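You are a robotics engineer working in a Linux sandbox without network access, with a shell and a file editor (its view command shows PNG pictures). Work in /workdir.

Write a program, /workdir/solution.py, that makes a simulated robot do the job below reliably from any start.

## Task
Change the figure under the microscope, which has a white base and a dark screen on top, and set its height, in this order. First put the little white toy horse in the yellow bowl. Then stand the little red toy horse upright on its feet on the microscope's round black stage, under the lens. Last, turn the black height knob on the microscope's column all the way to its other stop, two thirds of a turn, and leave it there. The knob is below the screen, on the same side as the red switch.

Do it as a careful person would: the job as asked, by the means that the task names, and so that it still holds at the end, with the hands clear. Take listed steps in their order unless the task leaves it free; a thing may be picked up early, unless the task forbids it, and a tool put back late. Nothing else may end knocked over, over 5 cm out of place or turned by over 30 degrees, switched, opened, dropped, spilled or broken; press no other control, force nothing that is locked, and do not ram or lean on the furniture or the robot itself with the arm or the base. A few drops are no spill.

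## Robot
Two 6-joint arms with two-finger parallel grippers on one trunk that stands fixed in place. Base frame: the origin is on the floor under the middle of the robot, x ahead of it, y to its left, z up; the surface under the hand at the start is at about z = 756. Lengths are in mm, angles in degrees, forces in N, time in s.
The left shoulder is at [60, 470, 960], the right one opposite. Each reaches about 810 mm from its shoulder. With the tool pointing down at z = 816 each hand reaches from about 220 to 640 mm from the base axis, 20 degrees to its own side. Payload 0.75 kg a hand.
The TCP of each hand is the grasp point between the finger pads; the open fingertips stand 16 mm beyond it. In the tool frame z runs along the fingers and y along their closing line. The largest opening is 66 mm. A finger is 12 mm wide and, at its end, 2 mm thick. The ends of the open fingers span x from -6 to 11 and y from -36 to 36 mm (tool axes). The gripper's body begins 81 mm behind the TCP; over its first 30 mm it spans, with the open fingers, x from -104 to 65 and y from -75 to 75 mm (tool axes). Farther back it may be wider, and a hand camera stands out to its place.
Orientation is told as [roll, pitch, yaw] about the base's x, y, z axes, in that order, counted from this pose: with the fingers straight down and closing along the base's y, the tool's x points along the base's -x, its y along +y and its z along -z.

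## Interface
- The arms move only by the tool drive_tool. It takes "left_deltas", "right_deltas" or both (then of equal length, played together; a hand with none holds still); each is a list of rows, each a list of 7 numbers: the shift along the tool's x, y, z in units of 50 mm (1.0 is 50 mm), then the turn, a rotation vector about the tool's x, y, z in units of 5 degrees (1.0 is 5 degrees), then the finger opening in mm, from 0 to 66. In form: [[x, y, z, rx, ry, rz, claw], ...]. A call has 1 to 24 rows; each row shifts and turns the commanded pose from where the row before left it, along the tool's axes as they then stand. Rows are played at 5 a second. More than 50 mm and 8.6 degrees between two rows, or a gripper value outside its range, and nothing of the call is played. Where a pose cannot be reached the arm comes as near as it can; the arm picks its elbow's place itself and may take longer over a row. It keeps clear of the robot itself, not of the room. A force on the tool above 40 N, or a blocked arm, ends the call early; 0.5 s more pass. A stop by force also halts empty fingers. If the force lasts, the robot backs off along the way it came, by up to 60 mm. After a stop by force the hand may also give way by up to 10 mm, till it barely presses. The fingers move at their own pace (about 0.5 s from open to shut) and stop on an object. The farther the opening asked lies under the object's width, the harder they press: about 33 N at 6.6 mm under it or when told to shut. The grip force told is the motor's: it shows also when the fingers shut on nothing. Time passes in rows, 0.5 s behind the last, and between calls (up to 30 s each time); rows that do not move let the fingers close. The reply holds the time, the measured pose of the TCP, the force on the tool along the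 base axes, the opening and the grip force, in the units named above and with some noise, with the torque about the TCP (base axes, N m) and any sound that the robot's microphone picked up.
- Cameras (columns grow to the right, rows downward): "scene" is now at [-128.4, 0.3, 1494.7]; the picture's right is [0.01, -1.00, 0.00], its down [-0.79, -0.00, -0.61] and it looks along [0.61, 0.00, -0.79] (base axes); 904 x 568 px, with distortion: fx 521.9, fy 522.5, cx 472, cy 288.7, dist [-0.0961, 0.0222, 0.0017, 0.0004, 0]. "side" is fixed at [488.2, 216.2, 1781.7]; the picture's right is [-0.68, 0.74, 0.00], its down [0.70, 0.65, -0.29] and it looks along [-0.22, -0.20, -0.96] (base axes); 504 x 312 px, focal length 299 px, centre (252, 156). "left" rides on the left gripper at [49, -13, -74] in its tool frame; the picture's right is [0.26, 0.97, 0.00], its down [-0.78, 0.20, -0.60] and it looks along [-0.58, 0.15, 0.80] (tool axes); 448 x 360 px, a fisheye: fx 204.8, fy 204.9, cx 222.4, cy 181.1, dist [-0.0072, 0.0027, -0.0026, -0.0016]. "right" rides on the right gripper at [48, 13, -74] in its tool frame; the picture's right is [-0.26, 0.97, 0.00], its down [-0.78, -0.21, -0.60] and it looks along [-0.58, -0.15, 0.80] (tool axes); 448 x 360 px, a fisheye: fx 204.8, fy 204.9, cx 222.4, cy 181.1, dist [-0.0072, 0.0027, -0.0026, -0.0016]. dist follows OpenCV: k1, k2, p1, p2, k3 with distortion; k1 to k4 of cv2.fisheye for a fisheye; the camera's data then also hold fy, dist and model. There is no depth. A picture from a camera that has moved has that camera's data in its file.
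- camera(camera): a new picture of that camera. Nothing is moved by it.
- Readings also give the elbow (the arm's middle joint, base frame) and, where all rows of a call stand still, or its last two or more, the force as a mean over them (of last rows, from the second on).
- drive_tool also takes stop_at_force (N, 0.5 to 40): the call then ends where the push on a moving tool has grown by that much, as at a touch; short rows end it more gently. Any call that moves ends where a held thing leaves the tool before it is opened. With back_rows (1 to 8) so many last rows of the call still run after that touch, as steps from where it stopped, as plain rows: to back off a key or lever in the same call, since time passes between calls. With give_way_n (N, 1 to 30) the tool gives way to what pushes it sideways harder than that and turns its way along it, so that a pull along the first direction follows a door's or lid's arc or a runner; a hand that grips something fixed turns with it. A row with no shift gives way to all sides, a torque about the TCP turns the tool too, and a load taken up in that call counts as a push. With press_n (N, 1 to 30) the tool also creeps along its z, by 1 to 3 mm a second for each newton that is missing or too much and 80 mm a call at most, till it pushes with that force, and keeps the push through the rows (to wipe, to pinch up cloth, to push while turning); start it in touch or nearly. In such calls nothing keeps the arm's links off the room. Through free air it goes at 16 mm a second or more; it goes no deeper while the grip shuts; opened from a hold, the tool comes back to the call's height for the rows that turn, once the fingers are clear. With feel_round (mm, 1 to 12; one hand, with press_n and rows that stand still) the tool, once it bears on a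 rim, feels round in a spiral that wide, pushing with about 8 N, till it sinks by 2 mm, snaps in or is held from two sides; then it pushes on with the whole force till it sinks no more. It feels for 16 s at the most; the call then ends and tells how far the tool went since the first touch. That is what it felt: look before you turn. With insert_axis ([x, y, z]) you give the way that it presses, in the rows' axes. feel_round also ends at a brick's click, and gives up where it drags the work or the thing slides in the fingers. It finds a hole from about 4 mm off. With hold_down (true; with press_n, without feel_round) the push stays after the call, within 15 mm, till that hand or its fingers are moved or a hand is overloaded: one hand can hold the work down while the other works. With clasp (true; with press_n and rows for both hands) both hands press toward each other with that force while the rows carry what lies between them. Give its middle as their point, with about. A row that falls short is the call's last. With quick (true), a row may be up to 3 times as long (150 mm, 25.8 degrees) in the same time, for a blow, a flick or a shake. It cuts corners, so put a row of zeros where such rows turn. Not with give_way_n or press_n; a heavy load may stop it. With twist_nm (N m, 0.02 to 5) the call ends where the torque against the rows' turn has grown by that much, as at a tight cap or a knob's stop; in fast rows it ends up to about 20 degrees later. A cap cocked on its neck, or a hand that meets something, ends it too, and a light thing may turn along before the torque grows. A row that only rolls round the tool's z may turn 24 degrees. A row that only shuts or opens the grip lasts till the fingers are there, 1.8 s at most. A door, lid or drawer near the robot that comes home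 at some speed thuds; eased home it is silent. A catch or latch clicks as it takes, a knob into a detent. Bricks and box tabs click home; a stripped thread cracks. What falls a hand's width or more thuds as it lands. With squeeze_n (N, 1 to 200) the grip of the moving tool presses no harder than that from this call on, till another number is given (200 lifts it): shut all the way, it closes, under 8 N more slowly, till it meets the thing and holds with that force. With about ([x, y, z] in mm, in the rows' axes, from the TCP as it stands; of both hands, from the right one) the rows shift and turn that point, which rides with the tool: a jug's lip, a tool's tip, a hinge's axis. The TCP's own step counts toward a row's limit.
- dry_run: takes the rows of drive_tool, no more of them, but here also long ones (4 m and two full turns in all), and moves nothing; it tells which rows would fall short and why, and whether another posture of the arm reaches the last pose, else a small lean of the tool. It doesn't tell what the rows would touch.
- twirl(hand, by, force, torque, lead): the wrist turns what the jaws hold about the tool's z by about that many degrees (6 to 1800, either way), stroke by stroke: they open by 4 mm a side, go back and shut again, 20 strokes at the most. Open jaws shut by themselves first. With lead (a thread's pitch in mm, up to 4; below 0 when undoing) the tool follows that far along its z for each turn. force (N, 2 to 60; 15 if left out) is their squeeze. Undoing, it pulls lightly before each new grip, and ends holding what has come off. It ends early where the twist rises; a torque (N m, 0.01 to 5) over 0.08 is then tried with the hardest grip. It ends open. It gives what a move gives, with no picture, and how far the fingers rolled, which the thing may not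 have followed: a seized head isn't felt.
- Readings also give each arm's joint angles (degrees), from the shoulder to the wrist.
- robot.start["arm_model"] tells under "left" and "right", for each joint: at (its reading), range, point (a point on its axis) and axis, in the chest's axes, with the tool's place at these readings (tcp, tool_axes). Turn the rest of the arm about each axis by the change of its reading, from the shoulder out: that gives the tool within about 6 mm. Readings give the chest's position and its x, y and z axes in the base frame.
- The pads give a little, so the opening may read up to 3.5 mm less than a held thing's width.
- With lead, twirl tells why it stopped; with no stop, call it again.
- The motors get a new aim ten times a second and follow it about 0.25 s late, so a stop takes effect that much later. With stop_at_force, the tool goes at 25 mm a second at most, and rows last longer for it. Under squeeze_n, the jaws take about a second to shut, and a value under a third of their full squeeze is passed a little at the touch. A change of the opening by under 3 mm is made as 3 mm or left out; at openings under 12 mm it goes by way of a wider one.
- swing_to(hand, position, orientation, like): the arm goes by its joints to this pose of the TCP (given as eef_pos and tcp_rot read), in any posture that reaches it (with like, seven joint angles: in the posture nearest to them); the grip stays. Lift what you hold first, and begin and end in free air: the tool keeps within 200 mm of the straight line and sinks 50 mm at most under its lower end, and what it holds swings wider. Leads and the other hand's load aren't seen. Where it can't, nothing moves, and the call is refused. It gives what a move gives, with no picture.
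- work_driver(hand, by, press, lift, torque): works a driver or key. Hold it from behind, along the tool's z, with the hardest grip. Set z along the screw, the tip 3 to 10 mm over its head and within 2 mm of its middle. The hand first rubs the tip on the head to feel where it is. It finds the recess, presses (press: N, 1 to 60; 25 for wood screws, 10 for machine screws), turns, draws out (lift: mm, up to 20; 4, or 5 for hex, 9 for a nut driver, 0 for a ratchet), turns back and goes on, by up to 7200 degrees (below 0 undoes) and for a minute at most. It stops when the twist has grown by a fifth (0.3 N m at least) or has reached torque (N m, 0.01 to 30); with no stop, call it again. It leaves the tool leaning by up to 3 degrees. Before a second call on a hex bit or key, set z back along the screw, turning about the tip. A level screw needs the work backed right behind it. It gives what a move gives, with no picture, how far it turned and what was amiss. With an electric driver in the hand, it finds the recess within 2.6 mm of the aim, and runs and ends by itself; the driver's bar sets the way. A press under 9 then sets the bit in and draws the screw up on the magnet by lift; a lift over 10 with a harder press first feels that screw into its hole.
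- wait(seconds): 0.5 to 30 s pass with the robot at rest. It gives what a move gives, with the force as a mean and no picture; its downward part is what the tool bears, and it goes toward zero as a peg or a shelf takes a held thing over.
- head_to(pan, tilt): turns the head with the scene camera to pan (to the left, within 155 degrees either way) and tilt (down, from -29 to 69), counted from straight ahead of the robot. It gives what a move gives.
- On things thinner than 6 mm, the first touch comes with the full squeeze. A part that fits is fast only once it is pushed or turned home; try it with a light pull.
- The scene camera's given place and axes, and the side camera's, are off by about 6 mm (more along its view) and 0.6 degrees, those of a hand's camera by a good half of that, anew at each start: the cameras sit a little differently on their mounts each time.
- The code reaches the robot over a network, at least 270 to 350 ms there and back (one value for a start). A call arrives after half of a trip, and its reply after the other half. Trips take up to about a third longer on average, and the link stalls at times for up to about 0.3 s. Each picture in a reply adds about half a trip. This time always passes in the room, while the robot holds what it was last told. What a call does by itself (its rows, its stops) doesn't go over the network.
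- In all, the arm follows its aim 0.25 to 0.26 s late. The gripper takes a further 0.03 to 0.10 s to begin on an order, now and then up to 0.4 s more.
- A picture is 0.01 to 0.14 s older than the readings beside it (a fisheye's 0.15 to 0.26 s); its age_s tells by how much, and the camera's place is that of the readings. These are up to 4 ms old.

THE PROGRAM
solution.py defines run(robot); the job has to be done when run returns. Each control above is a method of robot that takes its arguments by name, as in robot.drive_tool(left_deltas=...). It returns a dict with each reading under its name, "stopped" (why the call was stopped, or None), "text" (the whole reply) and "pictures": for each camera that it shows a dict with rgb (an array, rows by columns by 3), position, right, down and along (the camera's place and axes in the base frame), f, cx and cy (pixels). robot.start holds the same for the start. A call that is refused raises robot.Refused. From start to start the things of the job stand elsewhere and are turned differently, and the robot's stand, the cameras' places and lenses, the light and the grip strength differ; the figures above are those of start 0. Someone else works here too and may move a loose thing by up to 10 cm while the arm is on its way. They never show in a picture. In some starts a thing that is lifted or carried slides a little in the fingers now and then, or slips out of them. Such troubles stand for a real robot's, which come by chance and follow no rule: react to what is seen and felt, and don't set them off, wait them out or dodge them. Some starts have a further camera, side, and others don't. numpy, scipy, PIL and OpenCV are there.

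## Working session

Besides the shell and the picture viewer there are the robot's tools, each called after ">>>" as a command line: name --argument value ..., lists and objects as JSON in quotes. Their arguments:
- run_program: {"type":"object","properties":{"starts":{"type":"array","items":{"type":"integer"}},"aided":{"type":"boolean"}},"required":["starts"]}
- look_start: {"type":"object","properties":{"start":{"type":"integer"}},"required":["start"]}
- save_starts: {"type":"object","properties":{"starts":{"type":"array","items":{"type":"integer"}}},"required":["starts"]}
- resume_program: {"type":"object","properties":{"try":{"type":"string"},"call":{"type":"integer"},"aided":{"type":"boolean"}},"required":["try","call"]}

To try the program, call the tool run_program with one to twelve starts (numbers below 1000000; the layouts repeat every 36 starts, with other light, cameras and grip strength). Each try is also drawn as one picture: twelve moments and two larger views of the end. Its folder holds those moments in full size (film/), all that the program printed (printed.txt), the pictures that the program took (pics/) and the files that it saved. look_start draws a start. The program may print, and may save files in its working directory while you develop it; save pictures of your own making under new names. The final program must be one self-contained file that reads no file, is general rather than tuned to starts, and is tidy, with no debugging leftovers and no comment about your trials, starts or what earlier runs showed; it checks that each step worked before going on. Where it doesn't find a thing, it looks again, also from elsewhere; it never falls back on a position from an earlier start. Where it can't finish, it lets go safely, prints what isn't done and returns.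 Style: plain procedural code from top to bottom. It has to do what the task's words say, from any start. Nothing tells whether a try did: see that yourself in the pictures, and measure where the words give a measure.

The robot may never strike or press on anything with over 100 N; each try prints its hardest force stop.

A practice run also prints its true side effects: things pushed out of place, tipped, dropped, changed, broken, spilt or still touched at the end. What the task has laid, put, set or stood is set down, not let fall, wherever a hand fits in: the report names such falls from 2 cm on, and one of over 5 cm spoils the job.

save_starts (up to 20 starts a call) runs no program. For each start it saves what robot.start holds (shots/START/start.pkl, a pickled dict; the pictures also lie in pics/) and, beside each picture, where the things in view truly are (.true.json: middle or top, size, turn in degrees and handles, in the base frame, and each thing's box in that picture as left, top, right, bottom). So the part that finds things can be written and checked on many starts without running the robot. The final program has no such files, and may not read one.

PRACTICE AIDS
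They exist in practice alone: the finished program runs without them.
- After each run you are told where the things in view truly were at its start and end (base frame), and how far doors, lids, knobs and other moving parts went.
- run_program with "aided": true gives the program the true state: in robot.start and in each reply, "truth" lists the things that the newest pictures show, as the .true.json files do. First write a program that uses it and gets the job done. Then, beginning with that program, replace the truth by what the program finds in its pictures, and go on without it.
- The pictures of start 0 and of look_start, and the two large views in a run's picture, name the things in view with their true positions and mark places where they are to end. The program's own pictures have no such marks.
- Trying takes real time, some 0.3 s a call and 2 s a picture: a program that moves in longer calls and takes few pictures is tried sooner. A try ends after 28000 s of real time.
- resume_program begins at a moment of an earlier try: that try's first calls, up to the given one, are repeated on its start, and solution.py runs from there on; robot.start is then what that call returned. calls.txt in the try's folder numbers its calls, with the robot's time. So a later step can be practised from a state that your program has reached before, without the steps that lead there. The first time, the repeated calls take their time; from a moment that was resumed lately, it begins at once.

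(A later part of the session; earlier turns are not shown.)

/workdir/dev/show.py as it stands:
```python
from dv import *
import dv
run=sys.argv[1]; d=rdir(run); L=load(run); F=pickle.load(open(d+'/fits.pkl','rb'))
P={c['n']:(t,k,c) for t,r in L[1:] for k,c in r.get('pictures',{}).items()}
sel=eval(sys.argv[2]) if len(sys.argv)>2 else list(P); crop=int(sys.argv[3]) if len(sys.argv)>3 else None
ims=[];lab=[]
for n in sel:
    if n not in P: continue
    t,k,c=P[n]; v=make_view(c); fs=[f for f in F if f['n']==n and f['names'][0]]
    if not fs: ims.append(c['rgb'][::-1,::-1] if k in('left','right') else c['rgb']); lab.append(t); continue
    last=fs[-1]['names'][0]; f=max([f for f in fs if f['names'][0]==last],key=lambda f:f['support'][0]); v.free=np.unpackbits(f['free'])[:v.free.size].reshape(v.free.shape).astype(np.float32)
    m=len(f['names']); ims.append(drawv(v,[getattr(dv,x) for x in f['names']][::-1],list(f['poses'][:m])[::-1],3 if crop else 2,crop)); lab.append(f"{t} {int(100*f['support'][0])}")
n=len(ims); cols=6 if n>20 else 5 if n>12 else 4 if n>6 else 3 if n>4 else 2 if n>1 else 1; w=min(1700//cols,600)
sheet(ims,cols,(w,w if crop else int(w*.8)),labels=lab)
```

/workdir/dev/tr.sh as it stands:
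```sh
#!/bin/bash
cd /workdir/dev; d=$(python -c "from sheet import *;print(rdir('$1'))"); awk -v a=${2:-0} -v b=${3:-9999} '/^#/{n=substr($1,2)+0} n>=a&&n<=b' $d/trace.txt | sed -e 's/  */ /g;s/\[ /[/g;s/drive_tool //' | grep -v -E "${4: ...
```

```bash
cd /workdir/dev; ./tr.sh 11 18 122 'truth \[|miss|anchor' | cut -c1-150; python show.py 11
```

```text
#18 glide<pick_up<put_white_in_bowl 5 t 54.7 [473.4, -36.3, 792.7] q [44 52 80 -67 -25 51] F [-1 3 1] Mz 0.12 gap 45.0 0.0 
#19 glide<pick_up<put_white_in_bowl 5 t 56.6 [474.9, -37.1, 794.8] q [44 52 80 -67 -25 51] F [7 -7 -4] Mz -0.08 gap 45.0 0.1 
#20 camera left take_bearings<pick_up<put_white_in_bowl
 fit take_bearings<pick_up MICROSCOPE [80] [-0. -0. -0.2 -0.6 0.3 0.6]
 fit align<pick_up WHITE_HORSE [52 84] [0.1 -0. 0. 0. 0. 0.3 -0. 0.1 -0. -0.2 -0.1 0.1]
#21 glide<pick_up<put_white_in_bowl 5 t 60.3 [471.3, -35.1, 790.5] q [44 52 81 -67 -26 50] F [-4 4 0] Mz -0.0 gap 45.0 0.1 
#22 glide<pick_up<put_white_in_bowl 5 t 62.2 [475.0, -36.2, 796.0] q [44 52 80 -66 -25 50] F [9 -8 -4] Mz 0.05 gap 45.0 0.0 
#23 glide<pick_up<put_white_in_bowl 5 t 64.1 [472.1, -35.8, 792.5] q [44 52 81 -68 -26 51] F [-8 8 0] Mz -0.04 gap 45.0 0.1 
#24 glide<pick_up<put_white_in_bowl 5 t 65.9 [473.9, -35.7, 794.1] q [44 52 80 -67 -26 50] F [1 -3 -4] Mz -0.03 gap 45.0 0.0 
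#25 camera left take_bearings<pick_up<put_white_in_bowl
 fit take_bearings<pick_up MICROSCOPE [81] [-0. -0.1 0.1 -0.1 -0. 0.1]
 fit align<pick_up WHITE_HORSE [53 85] [0.2 -0.1 0. 0. 0. 0. -0. 0.1 -0. 0. -0. -0. ]
#26 set_fingers<pick_up<put_white_in_b 2 t 69.1 [473.9, -35.7, 794.1] q [44 52 80 -67 -26 50] F [3 -2 -3] Mz 0.05 gap 28.0 0.1 {'left_mean force': [2.
#27 set_fingers<pick_up<put_white_in_b 2 t 71.2 [474.2, -35.1, 793.6] q [44 52 80 -68 -25 51] F [4 -2 0] Mz 0.02 gap 15.8 10.0 {'left_mean force': [1.
#28 glide<withdraw<pick_up<put_white_i 5 t 73.1 [475.2, -34.8, 797.3] q [44 52 81 -68 -25 51] F [3 -4 -4] Mz -0.04 gap 15.8 10.0 
#29 glide<withdraw<pick_up<put_white_i 12 t 76.3 [457.0, 16.2, 854.6] q [40 38 96 -69 -28 50] F [5 -3 -2] Mz 0.09 gap 15.8 10.0 
#30 camera scene put_white_in_bowl
 fit align<find_bowl BOWL [78 85] [-1. 0. 0. 0. 0. 0. 0. 0. 0. 0. 0. 0.]
 choose az -105 dip 55 way [0. 0. 1.] q [13. 26. 97. -141. -65. 68.] room [34.8] 0.1 s
 route room [13 27 46 68 68 74 61 43 37] zmax 887.0 0.0 s
#31 travel<put_white_in_bowl 21 t 82.4 [442.0, 261.8, 871.9] q [14 25 99 -143 -65 69] F [-1 0 -2] Mz -0.0 gap 15.8 10.2 
#32 camera left take_bearings<put_white_in_bowl
 fit take_bearings<put_white_in_bowl MICROSCOPE [34] [0. -0.5 -0.8 2.3 -0.2 -0.3]
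 fit take_bearings<put_white_in_bowl MICROSCOPE [22] [-1.3 -1.6 -2.1 3.8 2.7 1.6]
 fit check_hold<put_white_in_bowl WHITE_HORSE [75 5] [0.3 -0.2 -1. -11.3 4.3 -5.1]
 fit align<put_white_in_bowl BOWL [96 32] [10.6 0.6 0. 0. 0. 0. 0.5 -0. 0.2 2.3 0.6 -0.6]
#33 glide<put_white_in_bowl 8 t 86.4 [451.9, 272.4, 839.6] q [13 30 97 -144 -63 67] F [-11 3 -3] Mz 0.07 gap 15.8 9.8 
#34 camera left take_bearings<put_white_in_bowl
 fit take_bearings<put_white_in_bowl MICROSCOPE [11] [-0.2 -0. -0.3 0.3 1. 0.4]
 fit take_bearings<put_white_in_bowl MICROSCOPE [20] [0.9 -2.3 -3.4 5.3 2.4 -0.6]
 fit check_hold<put_white_in_bowl WHITE_HORSE [85 8] [0.2 -0. -0.5 -0.3 0. -0.5]
 fit align<put_white_in_bowl BOWL [57 12] [3.1 -1.7 0. 0. 0. 0. -0.1 -0.1 -0.1 0.2 0.3 0.3]
#35 glide<put_white_in_bowl 10 t 90.9 [453.2, 266.9, 788.9] q [14 37 96 -142 -59 62] F [11 -2 -2] Mz -0.03 gap 15.8 10.0 
#36 glide<put_white_in_bowl 5 t 92.8 [451.7, 266.8, 789.6] q [14 37 97 -142 -59 62] F [6 -2 -3] Mz -0.02 gap 15.8 10.3 
#37 set_fingers<let_go<put_white_in_bo 2 t 94.3 [451.7, 266.8, 789.6] q [14 37 97 -142 -59 62] F [5 -2 -3] Mz -0.01 gap 22.7 0.0 {'left_mean force': [
#38 set_fingers<let_go<put_white_in_bo 2 t 95.7 [451.7, 266.8, 789.6] q [14 37 97 -142 -59 62] F [6 -2 -3] Mz -0.04 gap 39.7 0.1 {'left_mean force': [
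#39 glide<withdraw<let_go<put_white_in 5 t 97.6 [451.6, 267.7, 793.8] q [14 36 97 -142 -59 62] F [3 -1 -2] Mz -0.01 gap 39.8 0.0 
#40 glide<withdraw<let_go<put_white_in 12 t 100.9 [454.6, 269.0, 865.5] q [14 28 94 -146 -67 70] F [13 -4 -2] Mz 0.02 gap 39.8 0.0 
#41 camera left take_bearings<put_white_in_bowl
 fit take_bearings<put_white_in_bowl MICROSCOPE [54] [0.4 -0.1 0.3 -0.2 -1.8 -0.8]
 route room [60 66 69 70 74 89 115 131 156 155 160 171 192 185 152] zmax 1080.0 0.6 s
#42 travel<park<put_white_in_bowl 24 t 107.8 [477.5, 395.7, 992.6] q [23 -6 124 -59 33 55] F [2 0 -10] Mz 0.09 gap 39.8 0.1 
#43 travel<park<put_white_in_bowl 21 t 112.9 [239.1, 493.2, 1079.2] q [-3 -34 117 -4 97 -2] F [-5 2 -4] Mz 0.04 gap 39.8 0.1 
#44 camera scene locate_horse<pick_up<stand_red_on_stage
 fit align<find_horse RED_HORSE [84 87] [-0.1 -0.9 0. 0.2 0.7 -1.3 0. 0. 0. 0. 0. 0. ]
 fit align<find_horse RED_HORSE [86 87] [0.6 0. 0. 0. 0. -3.9 0. 0. 0. 0. 0. 0. ]
 fit align<find_horse RED_HORSE [84 87] [0.7 -0.8 0. 0. 0. 2.8 0. 0. 0. 0. 0. 0. ]
 fit align<find_horse RED_HORSE [68 87] [-0. -0.3 0. 0. 0. -7.3 0. 0. 0. 0. 0. 0. ]
 fit align<find_horse RED_HORSE [64 87] [0.3 0.3 0. 0. 0. 2.2 0. 0. 0. 0. 0. 0. ]
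 choose az 60 dip 50 way [0. 0. 0.] q [4. 3. 141. -106. -34. 61.] room [56.1] 0.2 s
 route room [131 143 153 154 162 175 186 178 164 143 131 122 112 81 60] zmax 1081.0 0.0 s
#45 travel<peer_at<locate_horse<pick_u 24 t 121.0 [470.0, -426.4, 935.9] q [3 -4 136 -81 -6 44] F [1 0 2] Mz 0.05 gap 65.9 0.0 
#46 travel<peer_at<locate_horse<pick_u 9 t 123.7 [375.4, -341.1, 860.8] q [4 3 141 -107 -34 62] F [7 -2 -7] Mz -0.02 gap 65.9 0.0 
#47 camera right take_bearings<peer_at<locate_horse
 fit take_bearings<peer_at MICROSCOPE [75] [-1.9 -1.6 2.8 1.9 -5.4 -0.2]
 fit align<find_horse RED_HORSE [86 75] [1.2 0.7 0. 0. 0. -4.4 -0.1 -0.1 -0. 0.2 0. 0.1]
 fit align<find_horse RED_HORSE [69 76] [1.7 0.7 0. -3.4 -4.2 -9.2 -0. -0. 0.1 0.1 0. 0. ]
 fit align<find_horse RED_HORSE [85 76] [2.7 1. 0. 0. 0. 10.1 -0.1 -0.1 0.1 0.2 0.1 0. ]
 fit align<find_horse RED_HORSE [88 76] [0.4 0.4 0. 0. 0. 8.4 -0.1 -0.1 -0. 0.3 0.1 0.1]
 fit align<find_horse RED_HORSE [83 76] [0.4 0.9 -0. -3.7 -4.3 4.5 -0.1 -0. 0. 0.3 0.1 0.1]
 choose az 53 dip 32 way [-0.4 -0.6 0.7] q [-7. 13. 153. -69. -52. 15.] room [16.5] 0.1 s
 route room [57 50 46 43 42 42] zmax 867.0 0.0 s
#48 travel<pick_up<stand_red_on_stage 15 t 130.3 [364.7, -358.6, 825.9] q [-5 15 150 -72 -46 16] F [-1 0 -4] Mz -0.02 gap 41.0 0.0 
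#49 camera right take_bearings<pick_up<stand_red_on_stage
 fit take_bearings<pick_up MICROSCOPE [93] [-0.6 0. 1.1 -0.7 -0.3 -0.4]
 fit align<pick_up RED_HORSE [79 91] [-1.7 1.1 0. 0. 0. 1.4 -0.1 -0. -0.1 0.2 -0.2 0.1]
#50 glide<pick_up<stand_red_on_stage 9 t 134.0 [386.7, -323.8, 792.8] q [4 25 144 -59 -47 9] F [2 1 -6] Mz -0.0 gap 41.0 0.1 
#51 glide<pick_up<stand_red_on_stage 5 t 135.9 [386.8, -325.9, 794.9] q [3 24 145 -59 -47 8] F [5 1 -5] Mz -0.0 gap 41.0 0.1 
#52 glide<pick_up<stand_red_on_stage 5 t 137.8 [382.5, -325.5, 792.7] q [3 25 145 -59 -48 8] F [-3 -1 -2] Mz 0.07 gap 41.0 0.2 
#53 camera right take_bearings<pick_up<stand_red_on_stage
 fit take_bearings<pick_up MICROSCOPE [70] [0.1 0.1 0.3 -0.5 0.2 -0.1]
 fit align<pick_up RED_HORSE [71 75] [-1.6 -1.6 0. 0. 0. 0.5 0. 0. -0.1 0.1 -0.4 0.1]
#54 glide<pick_up<stand_red_on_stage 8 t 141.3 [392.4, -308.2, 766.2] q [7 32 141 -53 -49 5] F [-4 0 1] Mz -0.02 gap 41.0 0.0 
#55 glide<pick_up<stand_red_on_stage 5 t 143.2 [396.9, -307.0, 767.5] q [7 32 141 -52 -49 4] F [0 2 -3] Mz 0.0 gap 41.0 0.0 
#56 glide<pick_up<stand_red_on_stage 5 t 145.1 [397.4, -308.2, 767.4] q [7 32 141 -52 -48 5] F [2 -1 -7] Mz -0.08 gap 41.0 0.0 
#57 glide<pick_up<stand_red_on_stage 5 t 146.9 [394.7, -307.2, 767.2] q [7 32 141 -53 -49 5] F [-4 1 -2] Mz -0.0 gap 41.0 0.0 
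#58 camera right take_bearings<pick_up<stand_red_on_stage
 fit take_bearings<pick_up MICROSCOPE [73] [0. 0.1 0.3 -0.3 0.2 0. ]
 fit align<pick_up RED_HORSE [62 78] [-0.9 -0.9 0. 0. 0. -0.1 0. 0. -0.1 0.1 -0.4 0.2]
#59 glide<pick_up<stand_red_on_stage 5 t 149.9 [396.4, -309.9, 768.0] q [7 32 141 -52 -49 4] F [2 2 -3] Mz 0.02 gap 41.0 0.1 
#60 camera right take_bearings<pick_up<stand_red_on_stage
 fit take_bearings<pick_up MICROSCOPE [51] [0. 0.1 0.1 -0.1 0.3 -0.1]
 fit align<pick_up RED_HORSE [68 61] [-0.4 -0.1 0. 0. 0. -0.1 0. -0. -0.1 0. -0.3 -0. ]
#61 set_fingers<pick_up<stand_red_on_s 2 t 152.3 [396.5, -309.9, 768.1] q [7 32 141 -52 -49 4] F [3 1 -2] Mz 0.01 gap 24.0 0.1 {'left_mean force': [-4
#62 set_fingers<pick_up<stand_red_on_s 2 t 154.2 [396.4, -309.8, 768.0] q [7 32 141 -52 -49 4] F [1 2 -2] Mz 0.06 gap 15.4 9.4 {'left_mean force': [-4
#63 glide<withdraw<pick_up<stand_red_o 5 t 156.1 [394.7, -309.3, 772.7] q [7 30 142 -53 -48 5] F [-3 1 -1] Mz 0.04 gap 15.4 10.4 
#64 glide<withdraw<pick_up<stand_red_o 12 t 159.3 [371.9, -361.8, 830.7] q [-5 14 150 -71 -46 15] F [7 0 -3] Mz -0.05 gap 15.4 10.2 
#65 camera right take_bearings<stand_red_on_stage
 fit take_bearings<stand_red_on_stage MICROSCOPE [92] [-0.2 0. -0.1 0.7 0.3 0.1]
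 fit check_hold<stand_red_on_stage RED_HORSE [71 98] [0.4 0.1 -0.5 3.2 0.9 -0.2]
 choose az 9 dip 28 way [-1. -0.2 0.2] q [65. 41. 100. 83. -47. -44.] room [8.3] 0.6 s
 route room [58 65 72 78 80 82 83 83 82 68 50 36 25 24 13] zmax 886.0 0.0 s
#66 travel<stand_on<stand_red_on_stage 24 t 166.8 [482.1, -88.7, 854.8] q [52 36 108 50 -42 -32] F [-7 -11 6] Mz -0.0 gap 15.4 10.1 
#67 travel<stand_on<stand_red_on_stage 9 t 169.5 [392.8, -3.6, 818.4] q [68 42 97 81 -41 -44] F [-3 -6 2] Mz -0.0 gap 15.4 10.1 
#68 camera right take_bearings<stand_on<stand_red_on_stage
 fit take_bearings<stand_on MICROSCOPE [78] [3.2 -0.5 -0.4 -1.1 0.3 3.9]
 fit check_hold<stand_on RED_HORSE [54 86] [0.1 -0. -0.2 8.4 0.4 -0.9]
#69 glide<stand_on<stand_red_on_stage 12 t 174.2 [468.4, -19.6, 800.0] q [59 48 88 82 -38 -52] F [-2 -4 2] Mz -0.06 gap 15.4 10.0 
#70 glide<stand_on<stand_red_on_stage 5 t 176.1 [467.8, -17.0, 800.8] q [59 48 88 81 -37 -52] F [1 3 1] Mz 0.1 gap 15.4 10.8 
#71 glide<stand_on<stand_red_on_stage 5 t 177.9 [467.3, -21.0, 797.6] q [59 48 88 81 -37 -52] F [-1 -3 0] Mz -0.07 gap 15.4 9.6 
#72 glide<stand_on<stand_red_on_stage 5 t 179.8 [467.2, -18.3, 798.9] q [59 48 88 81 -37 -51] F [2 1 -1] Mz 0.06 gap 15.4 9.7 
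#73 camera right take_bearings<stand_on<stand_red_on_stage
 fit take_bearings<stand_on MICROSCOPE [89] [-0.2 -0.3 0.5 -0.4 -0.1 0.5]
 fit check_hold<stand_on RED_HORSE [58 93] [-0.1 -0.2 -0.9 0.5 1.3 1.1]
#74 glide<stand_on<stand_red_on_stage 7 t 183.8 [489.2, -11.7, 796.3] q [57 51 82 82 -36 -55] F [-2 -6 2] Mz -0.04 gap 15.4 9.7 
#75 camera right take_bearings<stand_on<stand_red_on_stage
 fit take_bearings<stand_on MICROSCOPE [86] [-0.1 -0.1 0.3 -0.5 0.1 0.5]
 fit check_hold<stand_on RED_HORSE [63 90] [0.1 -0. -0.4 0.4 -0.6 0.6]
#76 glide<stand_on<stand_red_on_stage 5 t 187.5 [492.6, -7.9, 792.5] q [57 52 81 83 -35 -56] F [-2 -4 0] Mz -0.09 gap 15.4 10.0 
#77 glide<stand_on<stand_red_on_stage 5 t 189.4 [492.6, -8.3, 792.3] q [57 52 81 82 -35 -55] F [6 9 -4] Mz -0.05 gap 15.4 9.7 
#78 camera right take_bearings<stand_on<stand_red_on_stage
 fit take_bearings<stand_on MICROSCOPE [84] [-0.1 -0. 0.1 -0.4 0.1 0.2]
 fit check_hold<stand_on RED_HORSE [63 88] [-0.3 0. -0.3 0.1 -1.6 -1.1]
#79 set_fingers<let_go<stand_on<stand_ 2 t 192.8 [492.6, -8.7, 791.6] q [57 52 81 82 -35 -55] F [4 5 -2] Mz -0.07 gap 22.4 0.0 {'left_mean force': [-4
#80 set_fingers<let_go<stand_on<stand_ 2 t 194.2 [492.5, -9.0, 791.4] q [57 52 81 82 -35 -55] F [4 4 -3] Mz -0.04 gap 39.4 0.1 {'left_mean force': [-4
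#81 glide<withdraw<let_go<stand_on 5 t 196.1 [491.9, -10.3, 790.3] q [57 52 81 83 -35 -55] F [6 10 -6] Mz 0.07 gap 39.4 0.0 
#82 glide<withdraw<let_go<stand_on 5 t 197.9 [492.1, -9.1, 796.3] q [57 52 81 83 -35 -55] F [2 3 -2] Mz -0.03 gap 39.4 0.2 
#83 glide<withdraw<let_go<stand_on 12 t 201.2 [418.7, -21.3, 812.0] q [64 43 95 83 -41 -48] F [2 3 -3] Mz 0.07 gap 39.4 0.0 
#84 camera right take_bearings<stand_red_on_stage
 fit take_bearings<stand_red_on_stage MICROSCOPE [93] [0.2 0.2 -0.4 0.4 0.2 -0.5]
 fit align<stand_red_on_stage RED_HORSE [64 96] [-0.2 0. 0. 0. 0. 2. 0. 0.1 -0.1 0.2 -0.1 -0.1]
 route room [19 25 32 43 53 54 55 54 55 56 55 54 57 61 56] zmax 912.0 0.6 s
#85 travel<turn_knob 24 t 208.9 [505.6, -165.7, 859.9] q [28 37 120 -20 -60 -5] F [-10 -4 8] Mz 0.11 gap 33.4 0.1 
#86 travel<turn_knob 20 t 213.8 [511.4, -150.4, 898.6] q [24 36 114 -40 -62 13] F [-2 0 0] Mz -0.01 gap 33.4 0.1 
#87 camera right take_bearings<turn_knob
 fit take_bearings<turn_knob MICROSCOPE [74] [-0.9 -0.4 -0. 1.8 0. -3.9]
PRINT knob -121
#88 glide<turn_knob 21 t 219.7 [513.1, -120.2, 887.6] q [26 39 109 -40 -59 -103] F [5 3 -5] Mz -0.0 gap 33.4 0.1 
#89 camera right take_bearings<turn_knob
 fit take_bearings<turn_knob MICROSCOPE [78] [0.1 0.3 0.3 0.1 -0.2 -0.1]
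#90 glide<turn_knob 7 t 223.1 [525.9, -97.3, 894.8] q [28 40 103 -40 -56 -102] F [1 1 -2] Mz 0.07 gap 33.4 0.0 
#91 glide<turn_knob 5 t 224.9 [527.2, -99.2, 893.9] q [28 40 103 -39 -56 -102] F [2 1 -1] Mz 0.05 gap 33.4 0.0 
#92 glide<turn_knob 5 t 226.8 [526.5, -98.2, 891.0] q [28 41 103 -39 -56 -102] F [5 3 -2] Mz 0.09 gap 33.4 0.0 
#93 glide<turn_knob 5 t 228.7 [527.0, -98.5, 893.7] q [28 40 103 -39 -56 -102] F [6 4 -5] Mz 0.02 gap 33.4 0.1 
#94 camera right take_bearings<turn_knob
 fit take_bearings<turn_knob MICROSCOPE [72] [-0.1 0.1 0.2 0.1 -0.5 -0.1]
#95 glide<turn_knob 5 t 231.8 [528.2, -98.4, 892.5] q [28 41 103 -39 -56 -102] F [0 -2 -2] Mz 0.0 gap 33.4 0.0 
#96 camera right take_bearings<turn_knob
 fit take_bearings<turn_knob MICROSCOPE [71] [0. 0. 0.1 0.2 -0.1 -0.1]
#97 set_fingers<turn_knob 2 t 235.0 [527.7, -98.5, 891.9] q [28 41 103 -39 -56 -101] F [-2 0 0] Mz 0.13 gap 7.8 26.8 {'left_mean force': [-4.37, 1.34,
#98 turn_knob 8 t 237.6 [527.6, -98.5, 890.4] q [28 41 103 -40 -55 -42] F [-1 -1 1] Mz -0.06 gap 7.8 27.0 
#99 camera right take_bearings<turn_knob
 truth dial 58.7
 fit take_bearings<turn_knob MICROSCOPE [87] [0.1 -0.4 0.1 0.2 0.3 -0.1]
#100 turn_knob 8 t 241.1 [526.7, -97.7, 889.6] q [28 41 103 -40 -55 18] F [-2 -1 1] Mz 0.02 gap 7.8 27.0 
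#101 camera right take_bearings<turn_knob
 truth dial 118.6
 fit take_bearings<turn_knob MICROSCOPE [59] [-0.2 -0.1 -0.1 -0.1 0.1 -0.5]
#102 turn_knob 8 t 244.5 [525.5, -97.0, 889.9] q [28 41 103 -40 -55 78] F [-1 -1 1] Mz -0.15 gap 7.8 26.8 
#103 camera right take_bearings<turn_knob
 truth dial 178.6
 fit take_bearings<turn_knob MICROSCOPE [72] [-0.1 0.1 0.1 0.3 -0.1 0.3]
#104 turn_knob 6 t 247.6 [525.4, -96.9, 891.5] q [28 41 103 -40 -56 123] F [-3 1 0] Mz -0.12 gap 7.8 27.3 
#105 camera right take_bearings<turn_knob
 truth dial 223.6
 fit take_bearings<turn_knob MICROSCOPE [81] [-0. 0.3 -0.2 -0. 0.1 -0.1]
#106 turn_knob 2 t 249.9 [525.5, -97.0, 891.8] q [28 41 103 -40 -56 133] F [-2 0 1] Mz -0.12 gap 7.8 26.4 
#107 camera right take_bearings<turn_knob
 truth dial 233.5
 fit take_bearings<turn_knob MICROSCOPE [81] [0. 0. 0. 0.1 -0. 0.1]
#108 turn_knob 1 t 252.1 [525.5, -97.0, 891.9] q [28 41 103 -40 -56 138] F [0 2 0] Mz -0.06 gap 7.8 26.6 
#109 camera right take_bearings<turn_knob
 truth dial 238.6
 fit take_bearings<turn_knob MICROSCOPE [76] [0. 0.1 -0. 0. -0. -0. ]
#110 turn_knob 1 t 254.2 [525.5, -97.0, 891.9] q [28 41 103 -40 -56 141] F [-6 -3 0] Mz -0.46 gap 7.8 26.7 
#111 camera right take_bearings<turn_knob
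 truth dial 240.0
 fit take_bearings<turn_knob MICROSCOPE [74] [0. -0. 0. 0. 0. -0.]
#112 turn_knob 1 t 256.4 [525.6, -97.1, 891.7] q [28 41 103 -40 -56 144] F [-3 -3 0] Mz -0.63 gap 8.6 29.9 
#113 camera right take_bearings<turn_knob
 truth dial 240.0
 fit take_bearings<turn_knob MICROSCOPE [74] [-0.1 0.1 -0. -0.1 -0.2 -0. ]
#114 set_fingers<turn_knob 2 t 258.9 [526.3, -97.1, 891.1] q [28 41 103 -40 -56 146] F [-3 -2 -1] Mz -0.07 gap 31.7 0.0 {'left_mean force': [-4.18, 1.
#115 glide<withdraw<turn_knob 5 t 260.9 [526.6, -97.7, 894.2] q [28 40 103 -40 -55 147] F [2 -1 -4] Mz -0.06 gap 31.7 0.0 
#116 glide<withdraw<turn_knob 12 t 264.1 [491.7, -162.3, 894.7] q [22 34 117 -45 -64 144] F [7 2 -6] Mz -0.04 gap 31.7 0.1 
#117 glide<turn_knob 23 t 269.6 [501.1, -139.6, 894.6] q [24 36 113 -42 -61 18] F [0 -1 -4] Mz 0.0 gap 31.7 0.1 
#118 camera right take_bearings<turn_knob
 truth dial 240.0
 fit take_bearings<turn_knob MICROSCOPE [68] [0.2 -0.2 -0.2 -0.1 -0. -0. ]
PRINT knob 121
 route room [52 56 79 68 61 62 73 91 116 132 152 176 175 166 141] zmax 1080.0 0.0 s
#119 travel<park<turn_knob 24 t 276.2 [389.4, -487.6, 1053.4] q [3 -17 112 -10 68 1] F [6 2 -1] Mz -0.01 gap 31.7 0.1 
#120 travel<park<turn_knob 9 t 278.9 [241.6, -488.3, 1098.5] q [-3 -31 112 -2 102 -4] F [1 0 2] Mz 0.02 gap 31.7 0.1 
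#122 camera scene survey
 truth dial 240.0
 fit find_microscope<survey MICROSCOPE [88] [-6.8 1.1 5.6 0.2 -0.1 0.3]
 fit align<find_bowl BOWL [96 86] [0.8 2.4 0. 0. 0. 0. 0. 0. 0. 0. 0. 0. ]
 fit align<find_horse RED_HORSE [65 86] [-0.1 -0.5 -0. 0.4 0.3 2.6 0. 0. 0. 0. 0. 0. ]
 fit align<find_horse RED_HORSE [60 86] [-0.1 -1.2 0. 0. 0. 7.7 0. 0. 0. 0. 0. 0. ]
 fit align<find_horse RED_HORSE [72 86] [0. 0. 0. 0. 0. -1.2 0. 0. 0. 0. 0. 0. ]
 fit align<find_horse RED_HORSE [50 86] [-1.1 0.1 -0. -0.8 0.3 0.7 0. 0. 0. 0. 0. 0. ]
 fit align<find_horse RED_HORSE [54 86] [-0.2 0.8 -0. -3.1 0.8 -2.9 0. 0. 0. 0. 0. 0. ]
```

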